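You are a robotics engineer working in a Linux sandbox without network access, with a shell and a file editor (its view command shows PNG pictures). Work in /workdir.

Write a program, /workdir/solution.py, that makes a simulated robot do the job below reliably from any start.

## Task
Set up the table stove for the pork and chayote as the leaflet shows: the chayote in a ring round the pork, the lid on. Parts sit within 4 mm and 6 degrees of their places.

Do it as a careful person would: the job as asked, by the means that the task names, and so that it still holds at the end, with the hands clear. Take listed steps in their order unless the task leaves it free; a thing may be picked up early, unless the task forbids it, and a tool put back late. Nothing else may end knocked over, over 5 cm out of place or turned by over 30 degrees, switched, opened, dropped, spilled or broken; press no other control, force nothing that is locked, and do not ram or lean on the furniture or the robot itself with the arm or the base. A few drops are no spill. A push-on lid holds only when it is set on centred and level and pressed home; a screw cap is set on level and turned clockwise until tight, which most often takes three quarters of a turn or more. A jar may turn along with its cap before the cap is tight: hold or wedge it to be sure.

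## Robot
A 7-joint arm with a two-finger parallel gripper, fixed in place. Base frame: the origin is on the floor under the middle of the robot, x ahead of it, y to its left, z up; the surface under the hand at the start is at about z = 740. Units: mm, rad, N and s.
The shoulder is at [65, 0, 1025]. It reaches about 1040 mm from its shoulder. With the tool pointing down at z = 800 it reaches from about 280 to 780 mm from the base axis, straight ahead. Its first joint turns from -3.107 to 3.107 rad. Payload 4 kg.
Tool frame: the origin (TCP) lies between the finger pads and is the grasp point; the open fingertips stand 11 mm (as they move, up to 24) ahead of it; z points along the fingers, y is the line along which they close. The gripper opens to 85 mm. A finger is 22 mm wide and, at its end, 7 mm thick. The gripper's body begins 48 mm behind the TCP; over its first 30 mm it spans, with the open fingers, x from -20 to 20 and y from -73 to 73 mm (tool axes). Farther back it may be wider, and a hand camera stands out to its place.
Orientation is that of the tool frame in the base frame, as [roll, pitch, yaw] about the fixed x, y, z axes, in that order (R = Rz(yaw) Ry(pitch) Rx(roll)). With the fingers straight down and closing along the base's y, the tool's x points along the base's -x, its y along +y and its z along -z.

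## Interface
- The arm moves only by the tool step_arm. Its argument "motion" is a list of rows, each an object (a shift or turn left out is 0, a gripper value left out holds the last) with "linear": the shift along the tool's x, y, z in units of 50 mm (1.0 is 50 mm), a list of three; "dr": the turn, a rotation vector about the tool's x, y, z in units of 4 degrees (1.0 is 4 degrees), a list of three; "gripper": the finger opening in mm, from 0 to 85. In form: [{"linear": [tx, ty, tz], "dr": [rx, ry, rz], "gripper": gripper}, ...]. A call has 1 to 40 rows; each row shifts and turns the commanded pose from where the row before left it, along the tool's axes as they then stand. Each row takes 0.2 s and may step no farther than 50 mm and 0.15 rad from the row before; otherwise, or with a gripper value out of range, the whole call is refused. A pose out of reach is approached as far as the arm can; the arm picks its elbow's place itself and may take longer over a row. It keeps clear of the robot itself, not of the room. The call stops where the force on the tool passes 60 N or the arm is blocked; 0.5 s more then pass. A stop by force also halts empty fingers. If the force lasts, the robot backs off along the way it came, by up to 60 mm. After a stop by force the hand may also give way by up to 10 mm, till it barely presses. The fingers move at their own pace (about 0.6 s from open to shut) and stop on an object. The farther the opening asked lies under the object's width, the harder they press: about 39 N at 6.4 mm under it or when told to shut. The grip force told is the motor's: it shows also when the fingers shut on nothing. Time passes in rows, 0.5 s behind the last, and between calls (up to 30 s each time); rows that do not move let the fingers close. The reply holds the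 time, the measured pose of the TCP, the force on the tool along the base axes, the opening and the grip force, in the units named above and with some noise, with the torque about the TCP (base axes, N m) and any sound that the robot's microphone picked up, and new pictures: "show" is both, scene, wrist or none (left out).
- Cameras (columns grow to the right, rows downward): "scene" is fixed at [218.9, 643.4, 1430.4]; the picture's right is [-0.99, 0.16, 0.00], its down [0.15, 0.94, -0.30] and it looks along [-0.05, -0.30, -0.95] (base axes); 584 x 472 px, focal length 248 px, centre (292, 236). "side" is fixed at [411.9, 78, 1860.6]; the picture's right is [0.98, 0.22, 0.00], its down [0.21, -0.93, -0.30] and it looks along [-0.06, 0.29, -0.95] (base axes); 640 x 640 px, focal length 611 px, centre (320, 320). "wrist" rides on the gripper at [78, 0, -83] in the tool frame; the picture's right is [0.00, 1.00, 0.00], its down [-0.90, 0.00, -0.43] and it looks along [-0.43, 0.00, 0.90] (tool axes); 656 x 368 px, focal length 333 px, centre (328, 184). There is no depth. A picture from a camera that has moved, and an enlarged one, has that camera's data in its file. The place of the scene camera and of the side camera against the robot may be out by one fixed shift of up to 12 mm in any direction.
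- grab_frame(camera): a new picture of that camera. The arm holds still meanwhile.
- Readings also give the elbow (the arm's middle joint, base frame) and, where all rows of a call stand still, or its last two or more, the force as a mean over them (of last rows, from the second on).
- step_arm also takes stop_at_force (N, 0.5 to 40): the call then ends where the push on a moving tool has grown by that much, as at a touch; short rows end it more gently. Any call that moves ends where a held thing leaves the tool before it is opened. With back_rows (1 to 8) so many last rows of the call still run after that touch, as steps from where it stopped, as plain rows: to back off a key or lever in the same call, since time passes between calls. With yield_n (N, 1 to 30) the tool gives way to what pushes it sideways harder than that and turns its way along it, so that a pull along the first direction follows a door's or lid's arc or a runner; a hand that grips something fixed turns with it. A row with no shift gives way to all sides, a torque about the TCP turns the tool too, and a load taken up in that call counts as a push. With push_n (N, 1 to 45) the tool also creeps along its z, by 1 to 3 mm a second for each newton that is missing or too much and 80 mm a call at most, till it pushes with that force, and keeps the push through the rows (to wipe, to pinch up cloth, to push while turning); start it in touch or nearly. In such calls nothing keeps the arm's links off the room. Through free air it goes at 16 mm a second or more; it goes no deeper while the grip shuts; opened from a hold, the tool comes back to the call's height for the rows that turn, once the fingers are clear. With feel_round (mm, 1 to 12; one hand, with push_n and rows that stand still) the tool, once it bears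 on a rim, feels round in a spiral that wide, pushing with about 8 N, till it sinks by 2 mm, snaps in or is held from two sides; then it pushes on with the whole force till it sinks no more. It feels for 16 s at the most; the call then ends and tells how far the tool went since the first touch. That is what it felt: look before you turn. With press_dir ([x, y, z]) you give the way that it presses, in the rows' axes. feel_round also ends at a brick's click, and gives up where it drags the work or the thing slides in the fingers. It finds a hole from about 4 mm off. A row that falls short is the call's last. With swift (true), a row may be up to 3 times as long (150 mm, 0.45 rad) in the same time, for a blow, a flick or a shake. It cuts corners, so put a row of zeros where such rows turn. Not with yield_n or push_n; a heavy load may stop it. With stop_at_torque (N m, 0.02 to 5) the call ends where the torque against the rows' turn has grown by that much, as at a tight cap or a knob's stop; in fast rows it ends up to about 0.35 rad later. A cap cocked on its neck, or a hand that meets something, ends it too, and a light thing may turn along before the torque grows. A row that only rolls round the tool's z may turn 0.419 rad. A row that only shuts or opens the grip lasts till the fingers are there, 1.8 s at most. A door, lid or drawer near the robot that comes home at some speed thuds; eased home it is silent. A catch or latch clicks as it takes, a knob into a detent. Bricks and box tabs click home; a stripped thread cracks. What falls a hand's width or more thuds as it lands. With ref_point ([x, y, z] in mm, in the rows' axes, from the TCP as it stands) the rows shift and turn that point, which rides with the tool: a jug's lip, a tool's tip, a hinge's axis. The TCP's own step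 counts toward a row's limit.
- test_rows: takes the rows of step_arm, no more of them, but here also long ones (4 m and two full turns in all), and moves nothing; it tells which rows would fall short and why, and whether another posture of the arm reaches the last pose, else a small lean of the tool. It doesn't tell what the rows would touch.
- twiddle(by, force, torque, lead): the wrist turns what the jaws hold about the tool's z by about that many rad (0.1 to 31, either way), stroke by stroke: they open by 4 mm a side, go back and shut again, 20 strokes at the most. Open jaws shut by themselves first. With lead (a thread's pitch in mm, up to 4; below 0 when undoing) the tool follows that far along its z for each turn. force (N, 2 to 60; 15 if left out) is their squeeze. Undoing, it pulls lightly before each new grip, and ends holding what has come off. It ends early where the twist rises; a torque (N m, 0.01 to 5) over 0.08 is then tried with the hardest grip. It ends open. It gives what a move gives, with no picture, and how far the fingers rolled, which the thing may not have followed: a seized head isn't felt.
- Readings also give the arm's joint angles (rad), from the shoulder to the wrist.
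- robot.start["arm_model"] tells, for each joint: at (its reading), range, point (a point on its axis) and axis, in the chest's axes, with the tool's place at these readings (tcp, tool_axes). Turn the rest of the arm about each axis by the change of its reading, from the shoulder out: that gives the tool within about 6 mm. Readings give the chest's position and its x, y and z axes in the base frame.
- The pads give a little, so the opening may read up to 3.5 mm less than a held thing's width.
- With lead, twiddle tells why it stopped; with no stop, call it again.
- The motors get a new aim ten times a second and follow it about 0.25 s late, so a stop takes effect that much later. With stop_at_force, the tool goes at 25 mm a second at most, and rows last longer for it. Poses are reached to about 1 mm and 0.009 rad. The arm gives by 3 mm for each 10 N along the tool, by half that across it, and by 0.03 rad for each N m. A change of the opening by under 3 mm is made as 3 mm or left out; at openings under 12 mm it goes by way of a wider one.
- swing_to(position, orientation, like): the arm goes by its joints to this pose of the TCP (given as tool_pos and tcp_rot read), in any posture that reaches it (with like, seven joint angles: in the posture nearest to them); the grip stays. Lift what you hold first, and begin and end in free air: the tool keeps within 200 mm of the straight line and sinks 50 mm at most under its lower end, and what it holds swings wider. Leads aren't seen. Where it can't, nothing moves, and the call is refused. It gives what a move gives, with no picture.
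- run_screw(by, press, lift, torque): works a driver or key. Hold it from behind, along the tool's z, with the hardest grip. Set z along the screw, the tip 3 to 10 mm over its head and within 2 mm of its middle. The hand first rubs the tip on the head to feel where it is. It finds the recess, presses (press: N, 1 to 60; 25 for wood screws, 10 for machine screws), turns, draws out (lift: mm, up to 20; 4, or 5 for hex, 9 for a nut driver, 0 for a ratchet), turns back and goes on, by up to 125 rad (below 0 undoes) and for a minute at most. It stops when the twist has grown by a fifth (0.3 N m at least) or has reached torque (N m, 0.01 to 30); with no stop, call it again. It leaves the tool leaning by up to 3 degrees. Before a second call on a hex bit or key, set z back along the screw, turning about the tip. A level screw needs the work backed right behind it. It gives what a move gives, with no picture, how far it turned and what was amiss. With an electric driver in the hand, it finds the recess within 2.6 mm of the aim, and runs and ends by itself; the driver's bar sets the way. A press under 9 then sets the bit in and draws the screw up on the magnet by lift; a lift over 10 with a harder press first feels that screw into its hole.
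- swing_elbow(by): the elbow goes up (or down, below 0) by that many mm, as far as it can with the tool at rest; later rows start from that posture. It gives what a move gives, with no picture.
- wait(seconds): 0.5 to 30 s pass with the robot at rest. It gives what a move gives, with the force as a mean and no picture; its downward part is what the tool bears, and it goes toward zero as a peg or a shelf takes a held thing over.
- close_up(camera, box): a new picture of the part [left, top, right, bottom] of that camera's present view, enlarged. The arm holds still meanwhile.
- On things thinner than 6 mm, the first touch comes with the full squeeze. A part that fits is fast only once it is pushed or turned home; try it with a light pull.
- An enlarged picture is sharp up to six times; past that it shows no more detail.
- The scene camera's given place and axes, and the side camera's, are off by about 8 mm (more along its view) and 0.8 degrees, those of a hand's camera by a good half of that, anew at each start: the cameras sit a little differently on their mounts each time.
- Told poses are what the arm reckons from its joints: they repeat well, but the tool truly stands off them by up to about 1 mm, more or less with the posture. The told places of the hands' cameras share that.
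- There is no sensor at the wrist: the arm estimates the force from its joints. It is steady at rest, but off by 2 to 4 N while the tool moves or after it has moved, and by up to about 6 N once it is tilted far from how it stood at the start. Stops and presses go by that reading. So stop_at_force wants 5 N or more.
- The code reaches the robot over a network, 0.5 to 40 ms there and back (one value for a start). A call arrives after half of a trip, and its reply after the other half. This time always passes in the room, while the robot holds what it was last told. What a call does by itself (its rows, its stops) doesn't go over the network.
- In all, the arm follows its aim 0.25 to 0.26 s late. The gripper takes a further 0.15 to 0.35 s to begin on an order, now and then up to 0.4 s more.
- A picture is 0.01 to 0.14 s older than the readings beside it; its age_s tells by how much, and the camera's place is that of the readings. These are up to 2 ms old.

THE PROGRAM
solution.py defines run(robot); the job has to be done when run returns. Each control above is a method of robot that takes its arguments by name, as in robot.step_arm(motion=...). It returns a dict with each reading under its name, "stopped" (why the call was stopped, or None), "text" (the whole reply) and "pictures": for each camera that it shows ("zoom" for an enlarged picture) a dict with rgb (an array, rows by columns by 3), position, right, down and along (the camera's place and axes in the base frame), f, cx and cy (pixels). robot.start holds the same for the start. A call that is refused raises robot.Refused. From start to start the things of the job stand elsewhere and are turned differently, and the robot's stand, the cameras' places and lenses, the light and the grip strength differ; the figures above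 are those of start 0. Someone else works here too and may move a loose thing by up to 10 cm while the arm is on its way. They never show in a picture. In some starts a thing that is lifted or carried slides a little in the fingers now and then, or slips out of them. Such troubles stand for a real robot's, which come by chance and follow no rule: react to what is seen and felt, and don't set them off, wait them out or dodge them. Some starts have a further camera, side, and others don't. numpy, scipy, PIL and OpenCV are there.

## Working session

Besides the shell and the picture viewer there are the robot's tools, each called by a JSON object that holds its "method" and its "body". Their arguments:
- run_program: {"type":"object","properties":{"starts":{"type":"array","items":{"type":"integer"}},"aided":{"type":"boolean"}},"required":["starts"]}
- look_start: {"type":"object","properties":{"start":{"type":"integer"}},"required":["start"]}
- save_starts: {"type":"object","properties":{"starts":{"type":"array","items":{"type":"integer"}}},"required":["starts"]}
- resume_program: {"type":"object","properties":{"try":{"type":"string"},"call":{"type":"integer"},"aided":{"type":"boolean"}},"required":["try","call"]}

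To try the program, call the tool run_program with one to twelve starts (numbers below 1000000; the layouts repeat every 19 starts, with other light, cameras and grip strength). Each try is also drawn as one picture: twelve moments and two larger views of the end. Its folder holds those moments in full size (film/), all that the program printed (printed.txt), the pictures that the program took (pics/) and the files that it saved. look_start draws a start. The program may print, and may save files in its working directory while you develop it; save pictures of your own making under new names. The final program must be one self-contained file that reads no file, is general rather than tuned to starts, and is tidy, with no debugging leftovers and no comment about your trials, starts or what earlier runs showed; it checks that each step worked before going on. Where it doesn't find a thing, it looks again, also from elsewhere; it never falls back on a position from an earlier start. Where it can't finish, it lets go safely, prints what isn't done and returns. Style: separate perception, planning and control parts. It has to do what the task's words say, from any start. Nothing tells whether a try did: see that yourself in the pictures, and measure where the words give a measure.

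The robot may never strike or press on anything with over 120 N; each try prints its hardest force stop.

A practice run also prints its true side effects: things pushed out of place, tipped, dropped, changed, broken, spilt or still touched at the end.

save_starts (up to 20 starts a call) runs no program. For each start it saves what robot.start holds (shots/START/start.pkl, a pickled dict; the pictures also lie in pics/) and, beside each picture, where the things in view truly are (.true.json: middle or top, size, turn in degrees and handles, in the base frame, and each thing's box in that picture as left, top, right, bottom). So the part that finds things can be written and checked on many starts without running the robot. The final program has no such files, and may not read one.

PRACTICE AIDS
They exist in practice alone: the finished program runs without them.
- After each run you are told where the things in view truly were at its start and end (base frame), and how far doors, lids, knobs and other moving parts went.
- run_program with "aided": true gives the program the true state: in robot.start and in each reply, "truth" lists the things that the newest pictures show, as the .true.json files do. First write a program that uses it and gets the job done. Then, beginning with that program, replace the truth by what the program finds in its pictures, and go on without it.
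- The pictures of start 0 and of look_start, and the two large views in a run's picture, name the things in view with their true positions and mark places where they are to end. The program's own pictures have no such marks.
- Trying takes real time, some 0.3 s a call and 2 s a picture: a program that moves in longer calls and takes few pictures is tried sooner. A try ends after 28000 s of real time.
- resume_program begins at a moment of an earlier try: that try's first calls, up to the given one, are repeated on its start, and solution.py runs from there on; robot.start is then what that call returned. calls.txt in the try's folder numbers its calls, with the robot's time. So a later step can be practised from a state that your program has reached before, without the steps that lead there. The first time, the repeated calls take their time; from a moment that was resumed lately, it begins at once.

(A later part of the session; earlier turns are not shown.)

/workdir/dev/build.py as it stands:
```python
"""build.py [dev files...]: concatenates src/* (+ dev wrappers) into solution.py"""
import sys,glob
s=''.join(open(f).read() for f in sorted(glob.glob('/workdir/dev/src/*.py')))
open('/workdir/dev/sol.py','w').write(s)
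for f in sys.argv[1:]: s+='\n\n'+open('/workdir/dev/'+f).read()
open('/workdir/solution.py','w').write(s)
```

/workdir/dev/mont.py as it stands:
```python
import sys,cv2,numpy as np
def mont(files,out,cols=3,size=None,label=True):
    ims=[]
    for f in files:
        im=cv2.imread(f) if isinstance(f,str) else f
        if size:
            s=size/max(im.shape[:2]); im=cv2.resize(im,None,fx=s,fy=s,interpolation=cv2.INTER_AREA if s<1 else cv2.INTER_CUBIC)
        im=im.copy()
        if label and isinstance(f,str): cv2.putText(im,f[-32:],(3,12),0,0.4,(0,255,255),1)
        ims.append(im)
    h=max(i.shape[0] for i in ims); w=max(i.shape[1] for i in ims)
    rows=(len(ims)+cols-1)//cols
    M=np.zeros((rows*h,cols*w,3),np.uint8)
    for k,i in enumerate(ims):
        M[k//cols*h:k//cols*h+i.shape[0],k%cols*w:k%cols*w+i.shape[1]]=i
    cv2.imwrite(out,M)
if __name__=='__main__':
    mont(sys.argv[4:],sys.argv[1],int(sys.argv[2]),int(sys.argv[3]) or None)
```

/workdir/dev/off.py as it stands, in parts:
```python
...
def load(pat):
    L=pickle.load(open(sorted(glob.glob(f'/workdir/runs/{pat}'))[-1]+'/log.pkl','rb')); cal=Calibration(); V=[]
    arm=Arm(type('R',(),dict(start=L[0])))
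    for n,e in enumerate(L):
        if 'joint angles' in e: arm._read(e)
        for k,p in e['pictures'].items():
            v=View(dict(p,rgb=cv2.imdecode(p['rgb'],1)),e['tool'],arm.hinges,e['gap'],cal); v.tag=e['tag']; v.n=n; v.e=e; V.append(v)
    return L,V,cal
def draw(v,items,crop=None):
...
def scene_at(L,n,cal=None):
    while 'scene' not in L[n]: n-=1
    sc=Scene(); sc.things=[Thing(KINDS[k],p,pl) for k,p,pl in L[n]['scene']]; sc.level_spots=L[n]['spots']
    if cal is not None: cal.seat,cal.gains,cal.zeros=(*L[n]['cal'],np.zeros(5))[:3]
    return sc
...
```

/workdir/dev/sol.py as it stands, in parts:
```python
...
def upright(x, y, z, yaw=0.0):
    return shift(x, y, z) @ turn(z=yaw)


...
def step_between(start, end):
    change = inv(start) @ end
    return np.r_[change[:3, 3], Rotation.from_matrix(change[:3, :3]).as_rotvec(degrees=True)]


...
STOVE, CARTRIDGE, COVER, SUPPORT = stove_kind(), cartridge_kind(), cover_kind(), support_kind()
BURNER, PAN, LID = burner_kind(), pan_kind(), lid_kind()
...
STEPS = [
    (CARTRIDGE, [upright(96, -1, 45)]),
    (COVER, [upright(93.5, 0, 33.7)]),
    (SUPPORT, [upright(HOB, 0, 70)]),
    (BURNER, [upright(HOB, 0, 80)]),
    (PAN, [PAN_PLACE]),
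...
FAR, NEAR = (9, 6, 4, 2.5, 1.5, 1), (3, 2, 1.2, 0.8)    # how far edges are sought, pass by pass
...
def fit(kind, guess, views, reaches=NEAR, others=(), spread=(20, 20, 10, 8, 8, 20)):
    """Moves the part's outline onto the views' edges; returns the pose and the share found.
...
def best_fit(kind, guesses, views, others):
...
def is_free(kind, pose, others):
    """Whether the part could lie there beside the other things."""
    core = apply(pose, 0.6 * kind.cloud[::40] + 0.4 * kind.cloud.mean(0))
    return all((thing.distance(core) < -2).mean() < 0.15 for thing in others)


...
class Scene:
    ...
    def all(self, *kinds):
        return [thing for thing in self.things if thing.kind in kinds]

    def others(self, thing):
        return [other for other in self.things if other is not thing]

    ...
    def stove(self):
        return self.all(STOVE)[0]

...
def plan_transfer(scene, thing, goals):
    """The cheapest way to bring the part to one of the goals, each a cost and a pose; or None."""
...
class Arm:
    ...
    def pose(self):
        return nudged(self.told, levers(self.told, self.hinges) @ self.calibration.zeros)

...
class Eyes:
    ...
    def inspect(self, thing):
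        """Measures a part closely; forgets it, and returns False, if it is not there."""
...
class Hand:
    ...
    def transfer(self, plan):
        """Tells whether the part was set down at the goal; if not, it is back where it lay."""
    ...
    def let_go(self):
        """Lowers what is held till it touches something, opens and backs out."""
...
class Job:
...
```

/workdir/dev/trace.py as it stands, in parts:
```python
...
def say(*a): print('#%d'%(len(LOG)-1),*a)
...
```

View /workdir/runs/038_start122/film.png

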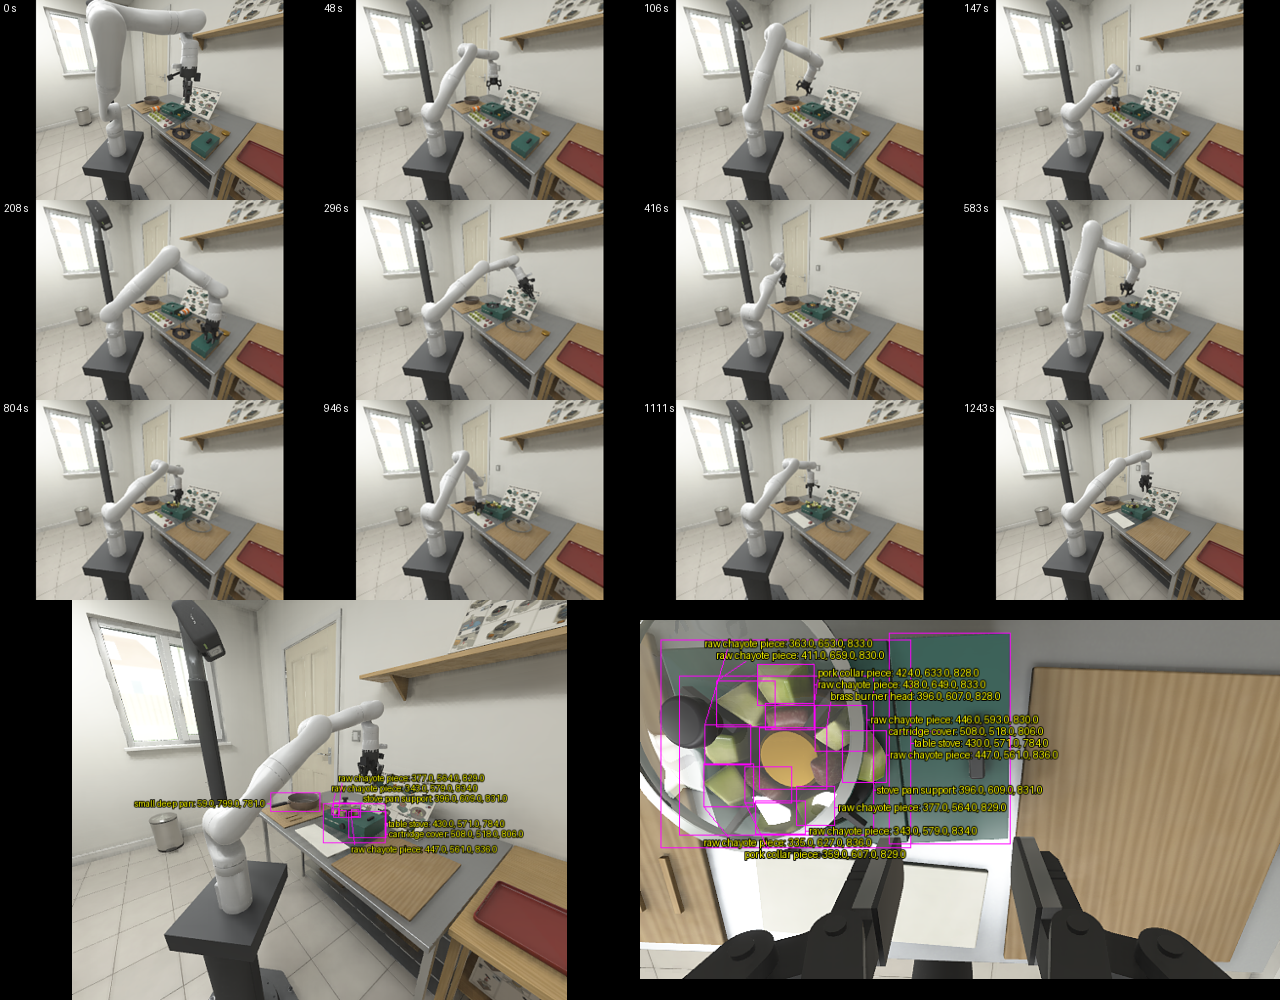

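```bash
cd /workdir/dev; diff -r src src_023; cat c4.py; cat verify.py | head -40; cat seg.sh
```

```text
diff -r src/4_planning.py src_023/4_planning.py
212,213c212
<         by_sides = rigid_grasps([(0, upright(19, 0, 52.5, 90))], 14, (38,))
<         return by_sides + rigid_grasps([(5, upright(19, 0, 52.5))], 50, (70,))
---
>         return rigid_grasps([(0, upright(19, 0, 52.5, 90))], 14, (38,))
250,258d248
< 
< 
< def threshold(scene, thing, tool, length):
<     """The corridor's outer end; that of the cover lies beyond the pan that overhangs it."""
<     end = corridor(tool, length)[-1]
<     if thing.kind is COVER and any(norm(pan.origin - scene.hob) < 50 for pan in scene.all(PAN)):
<         outward = tool[:2, 3] - scene.hob[:2]
<         end = raised(shift(*outward * max(0.0, 210 / norm(outward) - 1)) @ end, 0)
<     return end
diff -r src/5_control.py src_023/5_control.py
117c117
<     def creep(self, goal, force=7.0, pace=4.0, touch_zone=0.0):
---
>     def creep(self, goal, force=7.0, pace=4.0):
120,121c120
<         The force reading is rough, so a stop counts only within the zone before the goal where a
<         touch is due, or if a second go gains no ground.
---
>         The force reading is rough, so a stop counts only if a second go gains no ground.
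128c127
<             if not touch_zone < apart(self.pose, goal)[0] < before - 1.0:
---
>             if before - apart(self.pose, goal)[0] < 1.0:
375d373
<         lifted = corridor(take, plan.retreat)[0]
377c375
<             self.arm.move(lifted, threshold(self.scene, thing, take, plan.retreat), pace=12)
---
>             self.arm.move(*corridor(take, plan.retreat), pace=12)
384c382
<         self.arm.creep(lifted)
---
>         self.arm.creep(corridor(take, plan.retreat)[0])
431c429
<         above = threshold(self.scene, thing, put, way_in)
---
>         above = corridor(put, way_in)[-1]
445,446c443
<             touched = not arm.creep(shift(z=-overshoot) @ spot, force=8, pace=2.5,
<                                     touch_zone=overshoot + 1.2)
---
>             touched = not arm.creep(shift(z=-overshoot) @ spot, force=8, pace=2.5)
diff -r src/6_job.py src_023/6_job.py
41,48d40
<             if all(self._is_right(other) for other in self.places if other.kind is place.kind):
<                 self._review(place.kind)
< 
<     def _review(self, finished):
<         """After a step, measures again the parts of other steps that nothing holds in place."""
<         for thing in self.scene.all(COVER, LID):
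<             if thing.placed and thing.kind is not finished:
<                 self._inspect(thing)
183,184c175
<         covered = thing.kind is LID or any(lid.placed for lid in self.scene.all(LID))
<         if not covered and any(piece.placed for piece in self.scene.all(CHAYOTE, PORK)):
---
>         if thing.kind is not LID and any(piece.placed for piece in self.scene.all(CHAYOTE, PORK)):
from off import *
import sys
seen=set()
for d in sorted(glob.glob('/workdir/runs/0[12]*/log.pkl'))[::-1]:
    r=d.split('/')[-2]; lay=int(r.split('start')[1])%19
    if r<'017' or lay in seen: continue
    L=pickle.load(open(d,'rb')); sc=scene_at(L,len(L)-1)
    if not all(t.placed for t in sc.things): continue
    seen.add(lay); g=sc.stove.pose@dict(STEPS)[COVER][0]; o=[]
    f=lambda p:'NONE' if p is None else 'w%d c%.0f l%.0f'%(p.grasp.width,p.cost,180-tilt(p.put))
    n=[n for n,e in enumerate(L) if 'scene' in e and any(k=='gas cartridge' and pl for k,p,pl in e['scene']) and any(k=='cartridge cover' and not pl and p[2,3]<765 for k,p,pl in e['scene'])][-1]
    s0=scene_at(L,n); o.append('first '+f(plan_transfer(s0,s0.all(COVER)[0],equivalent_goals(COVER,g))))
    c=sc.all(COVER)[0]
    for dx in (5,14,40):
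        c.pose=g@shift(dx); o.append(f(plan_transfer(sc,c,equivalent_goals(COVER,g))))
    print(lay,' | '.join(o))
from off import *
D={
120:"372 494 -43 447 433 -43 446 436 -43 341 533 47 341 534 -68 274 536 -93 296 484 -44 338 600 -180 274 531 -90 408 536 89 343 465 1 291 578 -134 388 583 136 390 487 46 359 553 136 315 539 -104",
121:"457 526 -50 525 458 -50 523 460 -50 431 569 40 431 569 -177 365 581 -100 380 525 -50 483 613 129 475 518 40 438 636 174 426 501 -4 499 564 83 364 575 -95 389 620 -142 452 587 130 436 541 11",
122:"430 571 -39 510 516 141 508 517 -39 396 607 51 397 608 89 328 605 -89 352 553 -40 438 658 139 404 539 7 389 673 -177 330 599 -83 464 614 95 450 564 51 343 650 -130 414 628 140 406 581 20",
123:"352 582 -44 427 522 -44 424 523 -43 322 623 -44 321 622 18 254 626 -93 273 668 -136 318 689 -180 253 621 -90 367 671 135 275 573 -43 388 624 90 325 555 2 371 576 46 295 629 -104 340 642 136",
128:"420 590 -45 494 528 -45 492 529 -44 392 629 45 390 630 87 324 635 -95 344 677 -137 439 677 132 323 628 -88 458 630 88 392 562 2 391 697 177 439 582 43 343 581 -44 411 648 134 399 603 15",
129:"553 51 -92 557 -45 -92 557 -44 -92 562 100 -2 562 100 -126 521 154 -142 567 167 177 612 146 131 561 32 0 497 101 -94 517 150 -138 610 51 42 632 99 89 513 53 -50 590 99 88 548 78 -33",
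130:"571 251 -90 578 155 -90 578 157 -90 578 301 90 579 300 28 534 352 -140 530 347 -137 627 349 134 530 252 -46 578 367 179 511 300 -92 579 232 -1 647 300 90 626 254 44 605 300 89 565 323 -151",
134:"544 230 -89 552 135 -89 553 137 -89 551 280 -90 551 280 12 507 331 -140 504 325 -136 597 328 133 484 279 -91 600 233 44 503 231 -42 550 347 179 620 281 91 552 211 -1 537 256 -31 578 280 90",
135:"434 568 -42 509 509 -42 508 511 -42 402 606 48 402 607 -16 334 608 -93 405 538 1 357 556 -43 334 603 -88 470 608 91 398 673 -180 352 651 -134 447 655 134 452 561 46 410 580 17 420 625 138",
136:"568 111 -90 574 16 -90 575 6 -90 576 161 0 576 161 151 533 215 -140 624 210 134 624 115 43 577 229 179 577 94 -2 643 161 88 529 208 -137 528 114 -43 510 161 -91 603 161 90 562 139 -31",
137:"350 491 -44 425 429 -44 423 432 -44 319 532 136 320 531 -54 253 537 -94 273 483 -45 388 533 90 253 531 -92 273 579 -135 320 465 -1 368 582 136 368 485 47 319 600 -179 339 551 135 329 507 15",
138:"317 553 -42 392 493 -42 390 496 -42 284 593 48 284 592 -156 216 595 -92 234 637 -133 328 643 136 216 589 -89 280 660 -178 238 542 -42 351 598 92 287 525 3 334 549 47 257 598 -103 302 614 138"}
K=[STOVE,CARTRIDGE,COVER,SUPPORT,BURNER,PAN]+[CHAYOTE]*8+[PORK]*2; Z=[784,785,806,831,828,883]+[871]*8+[866]*2; C={k:c for k,c in KN.values()}
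for s,l in D.items():
    a=np.array(l.split(),float).reshape(-1,3); P={}
    for k,z,(x,y,w) in zip(K,Z,a): P.setdefault(k,[]).append(upright(x,y,z,w)@shift(*-np.array(C[k])))
    o=[]
    for k,gs in STEPS[:-1]:
        m=[min((misfit(Thing(k,p),P[STOVE][0]@g),i) for i,g in enumerate(gs)) for p in P[k]]; assert len({i for _,i in m})==len(m)
        o.append('%s %.1f/%.0f'%(k.name.replace(' piece','').split()[-1][:5],*np.max([x for x,_ in m],0)))
    m=[min(misfit(Thing(k,p),P[PAN][0]@inv(PAN_PLACE)@g) for g in dict(STEPS)[k]) for k in (CHAYOTE,PORK) for p in P[k]]
    print(s,*o,'| food vs pan %.1f/%.0f'%tuple(np.max(m,0)))
#!/bin/bash
# seg.sh RUN from to
awk -F'[# ]' -v a=$2 -v b=$3 '$2>=a && $2<=b' /workdir/runs/$1/dev.txt | sed -E 's/ +/ /g; s/\[ /[/g; s/ \]/]/g; s/ piece//' | cut -c1-150
```

```bash
cd /workdir/dev; cat > shove.py <<'E'
# ---- dev: the robot itself sets the cover off its seat before a review, and the scene is not told
_review=Job._review; SHOVED=set()
def _shoved_review(j,finished):
    if finished in (PAN,LID) and finished not in SHOVED and j.scene.all(COVER):
        SHOVED.add(finished); c=j.scene.all(COVER)[0]
        if j.eyes.inspect(c):
            seated=c.pose; goal=j.scene.stove.pose@dict(STEPS)[COVER][0]@(upright(12,0,0,0) if finished is PAN else upright(9,2,0,2))
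            plan=plan_transfer(j.scene,c,[(0,goal)]); say('!! SHOVE after',finished.name,plan is not None)
            if plan:
                try: say('!! shoved',j.hand.transfer(plan))
                except (Blocked,Moved,Slipped) as e: say('!! shove failed',repr(e)); j.hand.let_go()
                c.pose=seated; c.failed_grasps.clear()
    _review(j,finished)
Job._review=_shoved_review
E
python build.py logwrap.py trace.py shove.py
```

```text
(no output)
```

{"method": "run_program", "body": {"starts": [136,122,129,105,108,112], "aided": true}}

```text
start 136: the program ran to its end; ended at 1560 s after 717 calls; force stops 0; side effects: none; picture: runs/039_start136/film.png
truly, at the start (base frame, mm): table stove middle [568.0, 111.0, 784.0], turned -90.0 degrees; gas cartridge middle [361.0, 369.0, 783.0], turned -86.0 degrees; cartridge cover middle [451.0, -411.0, 779.0], turned -174.0 degrees; stove pan support middle [355.0, -161.0, 771.0], turned -89.0 degrees; brass burner head middle [587.0, -409.0, 756.0], turned 59.0 degrees; small deep pan middle [469.0, 525.0, 781.0], turned -86.0 degrees; raw chayote piece middle [360.0, 232.0, 764.0], turned 1.0 degrees; raw chayote piece middle [296.0, 231.0, 764.0], turned 9.0 degrees; raw chayote piece middle [382.0, 164.0, 764.0], turned 94.0 degrees; raw chayote piece middle [297.0, 182.0, 764.0], turned 2.0 degrees; raw chayote piece middle [370.0, -51.0, 764.0], turned -170.0 degrees; raw chayote piece middle [298.0, 133.0, 764.0], turned -6.0 degrees; raw chayote piece middle [364.0, 86.0, 764.0], turned 2.0 degrees; raw chayote piece middle [300.0, 84.0, 764.0], turned 9.0 degrees; pork collar piece middle [364.0, 37.0, 759.0], turned -7.0 degrees; pork collar piece middle [300.0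, 35.0, 759.0], turned 2.0 degrees
truly, at the end (base frame, mm): table stove middle [569.0, 111.0, 784.0], turned -90.0 degrees; gas cartridge middle [575.0, 15.0, 785.0], turned -90.0 degrees; cartridge cover middle [575.0, 18.0, 806.0], turned -90.0 degrees; stove pan support middle [576.0, 160.0, 831.0], turned 0.0 degrees; brass burner head middle [576.0, 161.0, 828.0], turned 136.0 degrees; small deep pan middle [532.0, 213.0, 883.0], turned -141.0 degrees; raw chayote piece middle [528.0, 209.0, 871.0], turned -136.0 degrees; raw chayote piece middle [624.0, 207.0, 871.0], turned 133.0 degrees; raw chayote piece middle [623.0, 114.0, 871.0], turned 43.0 degrees; raw chayote piece middle [577.0, 228.0, 871.0], turned 177.0 degrees; raw chayote piece middle [645.0, 160.0, 871.0], turned 89.0 degrees; raw chayote piece middle [576.0, 94.0, 871.0], turned -1.0 degrees; raw chayote piece middle [510.0, 162.0, 871.0], turned -92.0 degrees; raw chayote piece middle [529.0, 113.0, 871.0], turned -47.0 degrees; pork collar piece middle [603.0, 160.0, 866.0], turned 88.0 degrees; pork collar piece middle [562.0, 138.0, 866.0], turned -31.0 degrees

start 122: the program ran to its end; ended at 1487 s after 722 calls; force stops 0; side effects: none; picture: runs/039_start122/film.png
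truly, at the start (base frame, mm): table stove middle [430.0, 571.0, 784.0], turned -39.0 degrees; gas cartridge middle [210.0, 602.0, 773.0], turned -51.0 degrees; cartridge cover middle [620.0, 103.0, 782.0], turned -43.0 degrees; stove pan support middle [469.0, 220.0, 771.0], turned -43.0 degrees; brass burner head middle [810.0, 253.0, 758.0], turned 52.0 degrees; small deep pan middle [55.0, 814.0, 781.0], turned -45.0 degrees; raw chayote piece middle [217.0, 537.0, 764.0], turned 42.0 degrees; raw chayote piece middle [169.0, 494.0, 764.0], turned 50.0 degrees; raw chayote piece middle [249.0, 500.0, 764.0], turned 34.0 degrees; raw chayote piece middle [202.0, 457.0, 764.0], turned 42.0 degrees; raw chayote piece middle [282.0, 464.0, 764.0], turned 50.0 degrees; raw chayote piece middle [234.0, 421.0, 764.0], turned 34.0 degrees; raw chayote piece middle [314.0, 428.0, 764.0], turned 42.0 degrees; raw chayote piece middle [267.0, 385.0, 764.0], turned 49.0 degrees; pork collar piece middle [347.0, 391.0, 759.0], turned 34.0 degrees; pork collar piece middle [336.0, 304.0, 759.0], turned -98.0 degrees
truly, at the end (base frame, mm): table stove middle [431.0, 571.0, 784.0], turned -39.0 degrees; gas cartridge middle [509.0, 515.0, 785.0], turned 141.0 degrees; cartridge cover middle [507.0, 517.0, 806.0], turned -39.0 degrees; stove pan support middle [397.0, 607.0, 831.0], turned 51.0 degrees; brass burner head middle [396.0, 608.0, 828.0], turned 103.0 degrees; small deep pan middle [328.0, 606.0, 883.0], turned -89.0 degrees; raw chayote piece middle [356.0, 554.0, 871.0], turned -41.0 degrees; raw chayote piece middle [439.0, 659.0, 871.0], turned 139.0 degrees; raw chayote piece middle [404.0, 539.0, 871.0], turned 6.0 degrees; raw chayote piece middle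 [389.0, 674.0, 871.0], turned -176.0 degrees; raw chayote piece middle [328.0, 600.0, 871.0], turned -84.0 degrees; raw chayote piece middle [463.0, 614.0, 871.0], turned 94.0 degrees; raw chayote piece middle [449.0, 564.0, 871.0], turned 51.0 degrees; raw chayote piece middle [345.0, 649.0, 871.0], turned -132.0 degrees; pork collar piece middle [414.0, 628.0, 866.0], turned 140.0 degrees; pork collar piece middle [370.0, 610.0, 866.0], turned -100.0 degrees

start 129: the program ran to its end; ended at 1692 s after 817 calls; force stops 0; side effects: none; picture: runs/039_start129/film.png
truly, at the start (base frame, mm): table stove middle [553.0, 51.0, 784.0], turned -92.0 degrees; gas cartridge middle [350.0, 312.0, 783.0], turned -92.0 degrees; cartridge cover middle [336.0, -451.0, 780.0], turned 29.0 degrees; stove pan support middle [361.0, -215.0, 771.0], turned -90.0 degrees; brass burner head middle [480.0, -428.0, 758.0], turned 172.0 degrees; small deep pan middle [584.0, 469.0, 781.0], turned 173.0 degrees; raw chayote piece middle [376.0, 178.0, 764.0], turned 0.0 degrees; raw chayote piece middle [312.0, 178.0, 764.0], turned 8.0 degrees; raw chayote piece middle [376.0, 129.0, 764.0], turned -8.0 degrees; raw chayote piece middle [246.0, -93.0, 753.0], turned -94.0 degrees; raw chayote piece middle [376.0, 80.0, 764.0], turned 8.0 degrees; raw chayote piece middle [304.0, 104.0, 764.0], turned 112.0 degrees; raw chayote piece middle [376.0, 31.0, 764.0], turned 0.0 degrees; raw chayote piece middle [265.0, 35.0, 759.0], turned -83.0 degrees; pork collar piece middle [376.0, -18.0, 759.0], turned -8.0 degrees; pork collar piece middle [312.0, -18.0, 759.0], turned 0.0 degrees
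truly, at the end (base frame, mm): table stove middle [554.0, 51.0, 784.0], turned -92.0 degrees; gas cartridge middle [557.0, -45.0, 785.0], turned -92.0 degrees; cartridge cover middle [558.0, -43.0, 806.0], turned -92.0 degrees; stove pan support middle [562.0, 100.0, 831.0], turned -2.0 degrees; brass burner head middle [562.0, 100.0, 828.0], turned -124.0 degrees; small deep pan middle [521.0, 154.0, 883.0], turned -142.0 degrees; raw chayote piece middle [565.0, 168.0, 871.0], turned 177.0 degrees; raw chayote piece middle [611.0, 147.0, 871.0], turned 131.0 degrees; raw chayote piece middle [561.0, 33.0, 871.0], turned -1.0 degrees; raw chayote piece middle [496.0, 102.0, 871.0], turned -93.0 degrees; raw chayote piece middle [610.0, 52.0, 871.0], turned 43.0 degrees; raw chayote piece middle [515.0, 150.0, 871.0], turned -136.0 degrees; raw chayote piece middle [632.0, 99.0, 871.0], turned 89.0 degrees; raw chayote piece middle [513.0, 55.0, 871.0], turned -51.0 degrees; pork collar piece middle [590.0, 99.0, 866.0], turned 88.0 degrees; pork collar piece middle [548.0, 77.0, 866.0], turned -32.0 degrees

start 105: the program ran to its end; ended at 1709 s after 764 calls; force stops 0; side effects: none; picture: runs/039_start105/film.png
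truly, at the start (base frame, mm): table stove middle [341.0, 505.0, 784.0], turned -37.0 degrees; gas cartridge middle [22.0, 538.0, 783.0], turned -45.0 degrees; cartridge cover middle [562.0, 40.0, 782.0], turned -43.0 degrees; stove pan support middle [382.0, 123.0, 771.0], turned 139.0 degrees; brass burner head middle [717.0, 142.0, 758.0], turned 26.0 degrees; small deep pan middle [-1.0, 727.0, 781.0], turned -45.0 degrees; raw chayote piece middle [142.0, 475.0, 764.0], turned 153.0 degrees; raw chayote piece middle [95.0, 417.0, 764.0], turned 53.0 degrees; raw chayote piece middle [175.0, 428.0, 764.0], turned 37.0 degrees; raw chayote piece middle [130.0, 383.0, 764.0], turned 45.0 degrees; raw chayote piece middle [209.0, 393.0, 764.0], turned 53.0 degrees; raw chayote piece middle [164.0, 348.0, 764.0], turned 37.0 degrees; raw chayote piece middle [244.0, 359.0, 764.0], turned 45.0 degrees; raw chayote piece middle [199.0, 313.0, 764.0], turned 53.0 degrees; pork collar piece middle [278.0, 324.0, 759.0], turned 37.0 degrees; pork collar piece middle [209.0, 240.0, 753.0], turned 138.0 degrees
truly, at the end (base frame, mm): table stove middle [341.0, 505.0, 784.0], turned -37.0 degrees; gas cartridge middle [421.0, 453.0, 785.0], turned -37.0 degrees; cartridge cover middle [420.0, 453.0, 806.0], turned -38.0 degrees; stove pan support middle [306.0, 541.0, 831.0], turned -127.0 degrees; brass burner head middle [306.0, 542.0, 828.0], turned 73.0 degrees; small deep pan middle [239.0, 539.0, 883.0], turned -88.0 degrees; raw chayote piece middle [265.0, 487.0, 871.0], turned -38.0 degrees; raw chayote piece middle [348.0, 596.0, 871.0], turned 142.0 degrees; raw chayote piece middle [254.0, 581.0, 871.0], turned -130.0 degrees; raw chayote piece middle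 [298.0, 609.0, 871.0], turned -174.0 degrees; raw chayote piece middle [239.0, 532.0, 871.0], turned -85.0 degrees; raw chayote piece middle [373.0, 550.0, 871.0], turned 96.0 degrees; raw chayote piece middle [315.0, 474.0, 871.0], turned 7.0 degrees; raw chayote piece middle [360.0, 501.0, 871.0], turned 51.0 degrees; pork collar piece middle [323.0, 563.0, 866.0], turned 141.0 degrees; pork collar piece middle [318.0, 515.0, 866.0], turned 24.0 degrees

start 108: the program ran to its end; ended at 1690 s after 764 calls; force stops 0; side effects: none; picture: runs/039_start108/film.png
truly, at the start (base frame, mm): table stove middle [324.0, 534.0, 784.0], turned -44.0 degrees; gas cartridge middle [-21.0, 581.0, 783.0], turned -50.0 degrees; cartridge cover middle [573.0, 34.0, 779.0], turned 140.0 degrees; stove pan support middle [368.0, 168.0, 771.0], turned 120.0 degrees; brass burner head middle [732.0, 230.0, 758.0], turned -41.0 degrees; small deep pan middle [-28.0, 770.0, 781.0], turned -50.0 degrees; raw chayote piece middle [114.0, 520.0, 764.0], turned 30.0 degrees; raw chayote piece middle [60.0, 452.0, 764.0], turned 53.0 degrees; raw chayote piece middle [140.0, 463.0, 764.0], turned 37.0 degrees; raw chayote piece middle [94.0, 418.0, 764.0], turned 45.0 degrees; raw chayote piece middle [174.0, 429.0, 764.0], turned 53.0 degrees; raw chayote piece middle [129.0, 383.0, 764.0], turned 37.0 degrees; raw chayote piece middle [209.0, 394.0, 764.0], turned 45.0 degrees; raw chayote piece middle [163.0, 349.0, 764.0], turned 53.0 degrees; pork collar piece middle [294.0, 328.0, 759.0], turned 20.0 degrees; pork collar piece middle [198.0, 314.0, 759.0], turned 45.0 degrees
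truly, at the end (base frame, mm): table stove middle [324.0, 534.0, 784.0], turned -44.0 degrees; gas cartridge middle [397.0, 472.0, 785.0], turned -44.0 degrees; cartridge cover middle [396.0, 473.0, 806.0], turned -44.0 degrees; stove pan support middle [294.0, 573.0, 831.0], turned -135.0 degrees; brass burner head middle [293.0, 574.0, 828.0], turned -10.0 degrees; small deep pan middle [227.0, 578.0, 883.0], turned -95.0 degrees; raw chayote piece middle [246.0, 525.0, 871.0], turned -46.0 degrees; raw chayote piece middle [341.0, 621.0, 871.0], turned 134.0 degrees; raw chayote piece middle [246.0, 621.0, 871.0], turned -137.0 degrees; raw chayote piece middle [292.0, 640.0, 871.0], turned 179.0 degrees; raw chayote piece middle [226.0, 571.0, 871.0], turned -91.0 degrees; raw chayote piece middle [360.0, 575.0, 871.0], turned 89.0 degrees; raw chayote piece middle [294.0, 506.0, 871.0], turned -1.0 degrees; raw chayote piece middle [341.0, 526.0, 871.0], turned 44.0 degrees; pork collar piece middle [268.0, 580.0, 866.0], turned -104.0 degrees; pork collar piece middle [313.0, 593.0, 866.0], turned 135.0 degrees

start 112: the program ran to its end; ended at 1509 s after 713 calls; force stops 0; side effects: none; picture: runs/039_start112/film.png
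truly, at the start (base frame, mm): table stove middle [567.0, 95.0, 784.0], turned -90.0 degrees; gas cartridge middle [344.0, 366.0, 783.0], turned -93.0 degrees; cartridge cover middle [380.0, -377.0, 782.0], turned -89.0 degrees; stove pan support middle [360.0, -230.0, 771.0], turned -180.0 degrees; brass burner head middle [613.0, -414.0, 757.0], turned -161.0 degrees; small deep pan middle [468.0, 510.0, 781.0], turned -93.0 degrees; raw chayote piece middle [376.0, 228.0, 764.0], turned 0.0 degrees; raw chayote piece middle [311.0, 241.0, 764.0], turned 145.0 degrees; raw chayote piece middle [376.0, 179.0, 764.0], turned -8.0 degrees; raw chayote piece middle [312.0, 179.0, 764.0], turned 0.0 degrees; raw chayote piece middle [376.0, 130.0, 764.0], turned 8.0 degrees; raw chayote piece middle [312.0, 130.0, 764.0], turned -8.0 degrees; raw chayote piece middle [376.0, 81.0, 764.0], turned 0.0 degrees; raw chayote piece middle [309.0, 18.0, 764.0], turned -42.0 degrees; pork collar piece middle [376.0, 32.0, 759.0], turned -8.0 degrees; pork collar piece middle [308.0, -44.0, 759.0], turned 90.0 degrees
truly, at the end (base frame, mm): table stove middle [567.0, 95.0, 784.0], turned -90.0 degrees; gas cartridge middle [575.0, 0.0, 785.0], turned -90.0 degrees; cartridge cover middle [575.0, 2.0, 806.0], turned -90.0 degrees; stove pan support middle [574.0, 145.0, 831.0], turned -90.0 degrees; brass burner head middle [574.0, 145.0, 828.0], turned -83.0 degrees; small deep pan middle [531.0, 198.0, 883.0], turned -140.0 degrees; raw chayote piece middle [622.0, 193.0, 871.0], turned 133.0 degrees; raw chayote piece middle [622.0, 98.0, 871.0], turned 43.0 degrees; raw chayote piece middle [574.0, 212.0, 871.0], turned 179.0 degrees; raw chayote piece middle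 [575.0, 78.0, 871.0], turned -2.0 degrees; raw chayote piece middle [527.0, 97.0, 871.0], turned -45.0 degrees; raw chayote piece middle [527.0, 193.0, 871.0], turned -137.0 degrees; raw chayote piece middle [507.0, 145.0, 871.0], turned -89.0 degrees; raw chayote piece middle [642.0, 146.0, 871.0], turned 89.0 degrees; pork collar piece middle [602.0, 145.0, 866.0], turned 89.0 degrees; pork collar piece middle [562.0, 122.0, 866.0], turned -31.0 degrees
```

```bash
cd /workdir/dev; python rep.py 039; for d in ../runs/039*; do echo $d; grep "inspect.*cartridge cover" $d/dev.txt | sed -E 's/.*cover (\[[0-9, ]*\]).*(t[0-9.]+) ERR (\[[^]]*\]) yaw (\S+).*/\1\2\3\4/; s/ +/ /g' | tr '\n' ';'; echo; done
```

```text
== 039_start105
cart:0.6/0.0 cove:0.6/0.1 supp:0.4/0.1 head:0.6/0.0 pan:1.3/0.3 cove:0.6/0.4 chay:1.0/0.1 0.2/2.0 1.4/0.7 2.1/1.4 0.6/1.1 0.1/1.0 0.8/0.8 0.9/0.2 pork:0.7/1.6 1.2/1.0 1.8/1.4 lid:1.0/0.4 cove:0.4/0.5
#241 !! SHOVE after pan True
#256 !! shoved True
#680 !! SHOVE after lid True
#713 !! shoved True
#757 END t 1708.5 cpu 264 pics 237
   TRUE worst: idge 1.0/0 over 1.3/1 port 0.8/0 head 1.5/0 pan 1.4/1 yote 2.8/3 pork 2.3/2 | reach events 8
== 039_start108
cart:0.6/0.1 cove:0.2/0.2 supp:1.3/0.4 head:0.1/0.0 pan:1.7/0.3 chay:1.4/1.5 2.0/1.3 2.3/0.2 0.5/2.3 1.4/0.1 1.0/0.6 0.7/1.9 1.2/1.0 pork:0.0/0.0 0.2/0.4 0.5/1.9 lid:1.4/0.4 cove:0.3/0.0
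#154 !! glimpse none
#154 !! transfer raised Moved() None None None
#162 !! inspect LOST pan support [5] [368.8 167.6 749.2] y30.5 t0.0 ERR [-58.2 4.5 -0.8] yaw -2.6 tilt 0/0
#162 !! search pan support [368.8 167.6 749.2]
#277 !! SHOVE after pan True
#284 !! glimpse none
#284 !! transfer raised Moved() None None None
#284 !! shove failed Moved()
#683 !! SHOVE after lid True
#715 !! shoved True
#759 END t 1689.6 cpu 300 pics 243
   TRUE worst: idge 0.4/0 over 1.1/0 port 1.3/1 head 0.3/0 pan 2.1/1 yote 1.8/3 pork 1.4/1 | reach events 7
== 039_start112
cart:1.2/0.0 cove:0.9/0.1 supp:0.2/0.0 head:0.6/0.0 pan:1.3/0.3 cove:1.0/0.0 chay:1.0/0.7 0.8/1.2 1.2/0.2 1.3/1.5 0.8/1.9 1.0/1.5 0.8/1.1 0.4/1.1 pork:0.2/0.8 0.7/0.1 0.7/0.4 lid:0.5/0.0 cove:1.2/0.1
#237 !! SHOVE after pan True
#252 !! shoved True
#653 !! SHOVE after lid True
#672 !! shoved True
#713 END t 1509.1 cpu 239 pics 241
   TRUE worst: idge 2.2/0 over 1.1/0 port 0.0/0 head 0.0/0 pan 1.3/0 yote 1.2/2 pork 1.5/1 | reach events 0
== 039_start122
cart:0.2/0.1 cove:0.5/0.5 supp:0.7/0.2 head:0.4/0.0 pan:2.9/0.5 0.3/0.1 cove:0.9/0.5 chay:0.9/1.6 1.3/0.9 1.4/1.4 2.0/2.3 0.7/0.3 0.9/1.1 0.7/0.6 2.2/1.2 pork:0.5/0.9 1.3/1.2 0.4/0.3 lid:0.7/0.0 cove:0.6/0.0
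#259 !! SHOVE after pan True
#274 !! shoved True
#659 !! SHOVE after lid True
#681 !! shoved True
#720 END t 1487.0 cpu 300 pics 250
   TRUE worst: idge 0.5/180 over 1.2/0 port 1.0/0 head 0.6/0 pan 1.3/0 yote 2.4/3 pork 2.1/1 | reach events 2
== 039_start129
cart:0.2/0.0 cove:0.5/0.5 supp:0.5/0.1 head:0.7/0.0 pan:1.5/0.1 cove:0.7/0.4 chay:1.6/1.3 1.5/1.5 0.9/0.5 1.0/2.0 0.3/0.7 0.5/1.6 1.3/3.6 0.9/0.3 pork:1.0/0.5 0.3/0.8 0.3/0.9 lid:1.2/0.5 cove:0.8/0.1
#254 !! SHOVE after pan True
#269 !! shoved True
#538 !! staged True chayote piece [304.7 103. 763.8] y-154.2 t96.2
#559 !! put back
#572 !! stove [561.2 50. 739.4] y-91.7 t0.0
#572 !! staged False chayote piece [308.2 97.8 762.8] y-157.9 t94.2
#600 !! staged True chayote piece [312.5 178.1 764.5] y-0.1 t0.3
#761 !! SHOVE after lid True
#777 !! shoved True
#816 END t 1691.9 cpu 251 pics 279
   TRUE worst: idge 0.4/0 over 0.4/0 port 1.0/0 head 1.0/0 pan 0.2/0 yote 1.7/4 pork 0.9/0 | reach events 2
== 039_start136
cart:0.3/0.2 cove:0.6/0.2 supp:0.8/0.1 head:0.2/0.0 pan:0.7/0.9 chay:1.2/0.2 1.6/1.1 1.6/0.9 1.2/2.5 1.5/0.5 0.7/0.1 1.9/1.0 1.9/1.2 pork:0.7/0.8 0.7/1.4 0.1/0.6 lid:1.2/0.0 cove:0.6/0.1
#154 !! glimpse none
#154 !! transfer raised Moved() None None None
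#163 !! inspect LOST pan support [6] [ 354.6 -161.1 750.1] y1.4 t0.0 ERR [-4.3 97. 0.1] yaw 4.4 tilt 0/0
#163 !! search pan support [ 354.6 -161.1 750.1]
#274 !! SHOVE after pan True
#282 !! transfer raised Slipped() stopped in row 6: the held thing left the tool; the commanded pose is now the measured one 18.0 
#282 !! shove failed Slipped()
#657 !! SHOVE after lid True
#678 !! shoved True
#717 END t 1559.9 cpu 273 pics 244
   TRUE worst: idge 0.0/0 over 1.1/0 port 1.0/0 head 0.0/0 pan 1.6/1 yote 2.0/3 pork 1.0/2 | reach events 0
../runs/039_start105
[80]t0.0[-0.5 -1.1 -0.3]-0.3;[82]t0.0[0.3 0. 0.1]0.3;[84]t0.0[ 0.1 -0. 0. ]0.3;[84]t0.0[0.3 0.1 0. ]0.3;[83]t0.0[ 0.4 0.1 -0.1]0.3;[82]t0.0[ 0.7 -0.5 -0.2]-0.6;[83]t0.0[ 0.7 -0.4 -0.2]-0.6;[81]t0.4[ 0.2 -0.8 -0.2]0.4;[82]t0.3[ 0.2 -0.8 -0.1]0.3;[80]t0.2[ 0.3 -0.7 -0.3]0.3;[77]t0.4[ 0.2 -0.8 0. ]0.4;[85]t0.4[ 0.1 -0.4 -0. ]-0.5;[84]t0.4[ 0.1 -0.4 -0.1]-0.5;[77]t0.0[ 0.3 0.2 -0.2]-0.1;
../runs/039_start108
[76]t7.2[ 0.6 -0.2 -0.1]-0.1;[78]t0.0[ 0. -0.1 -0.2]-0.1;[80]t0.0[ 0.3 0. -0.4]-0.1;[78]t0.0[ 0.1 -0.1 -0.3]-0.1;[63]t0.6[ 0.4 -0.2 -0.2]-0.1;[70]t0.2[ 0.3 -0.2 -0.7]-0.1;[67]t0.0[ 0.3 -0.3 -0.3]-0.1;[66]t0.0[ 0.4 -0.1 -0.2]-0.1;[67]t0.0[ 0.3 -0.3 -0. ]-0.1;[72]t0.0[0. 0.4 0.2]-0.3;[73]t0.0[-0. 0.4 -0.4]-0.3;[67]t0.0[ 0.5 0.7 -0.2]-0.3;
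../runs/039_start112
[77]t0.0[ 0.5 -0.3 0.1]-0.1;[88]t0.0[0.9 0.1 0.1]0.1;[87]t0.0[ 1. 0. -0.1]0.1;[86]t0.0[0.7 0.2 0. ]0.1;[82]t0.0[ 0.8 0.2 -0. ]0.1;[84]t0.0[ 0.7 -0.7 0.3]0.1;[86]t0.0[ 0.8 -0.7 0.1]0.1;[84]t0.0[ 0.5 -0.5 0. ]0.2;[85]t0.0[ 0.5 -0.5 -0. ]0.2;[83]t0.0[ 0.6 -0.5 -0. ]0.2;[81]t0.0[ 0.6 -0.5 -0. ]0.2;[83]t0.0[0.1 0.1 0.3]0.1;[82]t0.0[0.1 0.1 0.3]0.1;[83]t0.0[ 0.7 -0.7 0. ]0.1;
../runs/039_start122
[76]t0.0[-0.1 -0.2 -0.1]-0.1;[76]t0.0[ 0.1 0. -0.1]0.3;[82]t0.0[ 0.1 0.2 -0.1]0.2;[80]t0.0[ 0.2 -0. -0.1]0.2;[80]t0.0[ 0.6 0.3 -0.3]0.2;[83]t0.5[ 0.5 -0.4 -0. ]0.2;[82]t0.0[ 0.2 -0.5 0.2]0.2;[79]t0.5[-0.2 -0.2 0.2]-0.2;[81]t0.5[-0.1 -0.1 0.2]-0.3;[79]t0.5[-0.1 -0.2 0.4]-0.2;[79]t0.4[-0.1 -0. 0.2]-0.3;[79]t0.0[-0. -0.6 0.1]-0.0;[79]t0.0[ 0.3 -0.6 -0. ]-0.0;[75]t0.0[ 0.6 0.4 -0.2]-0.2;
../runs/039_start129
[84]t5.5[ 0.7 -0.8 -0.9]0.1;[85]t0.0[ 1. -0.2 -0.3]-0.2;[81]t0.0[ 1.3 -0.1 -0.5]-0.1;[80]t0.0[ 1.1 0.1 -0.6]-0.1;[79]t0.0[ 1.1 -0.1 -0.4]-0.2;[81]t0.0[ 1. 0.3 -0.5]0.1;[84]t0.0[ 0.9 0.2 -0.1]0.2;[85]t0.0[ 1.1 -0.4 -0.9]-0.3;[76]t0.2[ 1.3 -0.2 -0.4]-0.2;[86]t0.0[ 1.4 -0.2 -0.7]-0.3;[83]t0.0[ 1.5 -0.3 -0.9]-0.3;[83]t0.0[ 0.5 -0.1 -0.8]0.2;[84]t0.0[ 0.8 0. -0.8]0.2;[83]t0.0[ 1.2 -0.3 -0. ]0.4;
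../runs/039_start136
[79]t4.1[-0.1 -1.1 0.1]0.1;[86]t0.0[ 0.5 -0.4 -0.1]-0.1;[85]t0.0[ 0.3 -0.4 -0.2]-0.1;[85]t0.0[ 0.5 -0.4 -0.1]-0.1;[87]t0.0[ 0.8 -0.5 -0.6]-0.2;[82]t0.0[ 0.5 -0.3 -0.1]-0.3;[81]t0.0[ 0.6 -0.2 -0.3]-0.3;[78]t0.0[ 0.4 -0.4 -0.3]-0.3;[78]t0.0[ 0.4 -0.2 -0.2]-0.4;[81]t0.0[ 0.7 0.1 -0.3]-0.2;[83]t0.0[ 0.6 0. -0.1]-0.2;[79]t0.0[ 0.4 -0.3 -0.2]-0.4;
```

```bash
cd /workdir/dev
./seg.sh 039_start108 277 292; ./seg.sh 039_start108 683 760 | grep -v stands; ./seg.sh 039_start136 274 292| grep -v stands
cat > d1.py <<'E'
from off import *
for r in ['039_start108','039_start136','039_start105','039_start112','019_start55']:
    L,V,cal=load(r); sc=scene_at(L,len(L)-1,cal); st=sc.stove
    sw=[v for v in V if v.tag=='sweep' and v.n<60]
    o=[]
    for k,gs in STEPS:
        if k.soft: continue
        g=st.pose@gs[0]; p,s=best_fit(k,[g],sw,[st]); o.append('%s %.2f'%(k.name[-5:],s))
    print(r,'empty seat:',*o)
    se=[v for v in V if v.tag=='search'][:3]
    if se:
        s0=scene_at(L,se[0].n); o=[]
        for k in (CARTRIDGE,COVER):
            oth=[t for t in s0.things if t.kind is not k]; g=st.pose@dict(STEPS)[k][0]
            p,s=best_fit(k,[g],se,oth); o.append('%s there=%s free=%s %.2f'%(k.name[-5:],any(t.placed for t in s0.all(k)),is_free(k,g,[t for t in oth if t.kind is not COVER]),s))
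        print('   search views',se[0].n,*o)
E
python d1.py
```

```text
#277 stands stove 0.64 [-0.1 0.2 -0. 0. -0. -0.2]
#277 inspect cartridge cover [63] [396.1 474.2 773.8] y-44.0 t0.6 ERR [0.4 -0.2 -0.2] yaw -0.1 tilt 1/0
#277 !! SHOVE after pan True
#277 TRANSFER cartridge cover cost 5.5/5.0 w 50.0 open 70 lean 1/0 reach 592/592 [19. -0. 73.7] 55.0
#282 glance cartrid 0.84 [-0. -0.6 0.4 -0.4 -0.7 -0.1]
#284 !! glimpse none
#284 !! transfer raised Moved() None None None
#284 !! shove failed Moved()
#683 inspect cartridge cover [67] [396.2 473.8 774.] y-44.1 t0.0 ERR [0.3 -0.3 -0.] yaw -0.1 tilt 0/0
#683 !! SHOVE after lid True
#683 TRANSFER cartridge cover cost 5.5/5.0 w 50.0 open 70 lean 0/0 reach 593/595 [19. 0. 73.7] 55.0
#687 glance cartrid 0.51 [0.1 -0.2 -0. -0.2 -0.1 0.]
#689 glance cartrid 0.46 [0.3 -0.2 -0.2 0.3 -0.4 -0.2]
#690 close 0.0 -> 50.0 27.8
#693 glance cartrid 0.75 [3.6 -0.2 -5.4 -0. -3.5 -0.3]
#693 put change [0.4 0. -3.7 0. -3.4 0.2] hold ERR [0.1 -0.3 0.3] yaw 0.0 tilt 3/3
#712 set_down [-0.4 -1.9 0.9] 50.0 28.2 [-1.3, -2.7, -0.1]
#715 !! shoved True
#722 inspect cartridge cover [72] [402.8 467.5 774.2] y-43.3 t0.0 ERR [0. 0.4 0.2] yaw -0.3 tilt 0/0
#729 inspect cartridge cover [73] [402.8 467.5 773.6] y-43.3 t0.0 ERR [-0. 0.4 -0.4] yaw -0.3 tilt 0/0
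#729 TRANSFER cartridge cover cost 5.5/5.0 w 50.0 open 70 lean 0/0 reach 593/593 [19. 0. 73.7] 55.0
#733 glance cartrid 0.73 [-0. -0.3 0.4 -0.1 0.1 0.]
#735 glance cartrid 0.58 [0.2 -0.4 0.3 0.6 -0.2 -0.3]
#736 close 0.0 -> 50.0 27.7
#739 glance cartrid 0.71 [-0.1 -0. 0.7 -0.5 0.2 -0.1]
#739 put change [-0. -0.1 -0.5 -0.3 0. 0.4] hold ERR [0.4 0.1 -0.6] yaw 0.4 tilt 1/1
#741 set_down [0.2 0.6 0.5] 50.0 27.7 [-1.2, -1.1, 2.6]
#751 inspect cartridge cover [67] [396.3 473.8 773.8] y-44.3 t0.0 ERR [0.5 0.7 -0.2] yaw -0.3 tilt 0/0
#751 => misfit 0.3 0.0 [0.2 0.2 0.8] ERR [0.5 0.7 -0.2] yaw -0.3 tilt 0/0 [67] 
#759 inspect lid [71] [293.1 574.4 907.2] y0.0 t0.0 
#759 END t 1689.6 cpu 300 pics 243
#274 inspect cartridge cover [87] [575.8 17.4 773.4] y-90.2 t0.0 ERR [0.8 -0.5 -0.6] yaw -0.2 tilt 0/0
#274 !! SHOVE after pan True
#274 TRANSFER cartridge cover cost 5.4/5.0 w 50.0 open 70 lean 0/0 reach 532/532 [19. 0. 73.7] 55.0
#278 glance cartrid 0.79 [-0.3 -0.5 0.3 0. -0.3 -0.]
#280 glance cartrid 0.65 [-0.3 -0.6 0.5 -0.1 -0.1 -0.1]
#281 close 0.0 -> 50.0 35.8
#282 !! transfer raised Slipped() stopped in row 6: the held thing left the tool; the commanded pose is now the measured one 18.0 3.3
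#282 !! shove failed Slipped()
#291 inspect cartridge cover [82] [575.5 16.6 773.9] y-90.3 t0.0 ERR [0.5 -0.3 -0.1] yaw -0.3 tilt 0/0
039_start108 empty seat: ridge 0.00 cover 0.30 pport 0.17  head 0.00 pan 0.11 lid 0.10
   search views 164 ridge there=True free=False 0.00 cover there=True free=False 0.59
039_start136 empty seat: ridge 0.00 cover 0.26 pport 0.17  head 0.00 pan 0.13 lid 0.12
   search views 165 ridge there=True free=False 0.00 cover there=True free=False 0.81
039_start105 empty seat: ridge 0.00 cover 0.28 pport 0.17  head 0.00 pan 0.12 lid 0.11
039_start112 empty seat: ridge 0.00 cover 0.37 pport 0.18  head 0.00 pan 0.12 lid 0.11
019_start55 empty seat: ridge 0.00 cover 0.28 pport 0.15  head 0.00 pan 0.10 lid 0.10
   search views 138 ridge there=True free=False 0.70 cover there=False free=False 0.24
```

```bash
cd /workdir/dev; cat > d2.py <<'E'
from off import *
L,V,cal=load('039_start108'); ims=[]
for n in (282,284,689,735):
    sc=scene_at(L,n,cal); v=[v for v in V if v.n==n][0]; c=sc.all(COVER)[0]
    print(n,[round(fit(COVER,c.pose,[v],r,sc.others(c),(3,3,2,3,3,6))[1],2) for r in ((1.5,1,.8),(5,3)+NEAR)])
    ims.append(draw(v,[(COVER,c.pose)]))
cv2.imwrite('/tmp/a.png',np.vstack([np.hstack(ims[:2]),np.hstack(ims[2:])]))
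for r in ['039_start108','039_start136','039_start105','039_start112']:
    L,V,cal=load(r); sc=scene_at(L,len(L)-1,cal); g=sc.stove.pose@dict(STEPS)[LID][0]
    vs=[v for v in V if v.tag=='inspect_food'][-3:]; oth=[t for t in sc.things if t.kind is not LID]
    p,s=fit(LID,g,vs,FAR,oth); print(r,'lid on open pan',round(s,2),step_between(g,p))
E
python d2.py
```

```text
282 [np.float64(0.82), np.float64(0.83)]
284 [0.0, 0.0]
689 [np.float64(0.46), np.float64(0.46)]
735 [np.float64(0.58), np.float64(0.58)]
039_start108 lid on open pan 0.24 [ 0.   1.6  3.4 -0.9 -0.4  0. ]
039_start136 lid on open pan 0.3 [ 0.1 -1.5  4.   0.1 -0.6  0. ]
039_start105 lid on open pan 0.26 [-0.1 -3.1  0.7 -0.5  2.4 -0. ]
039_start112 lid on open pan 0.25 [-2.4  0.7 -1.5  5.7  2.1  0. ]
```

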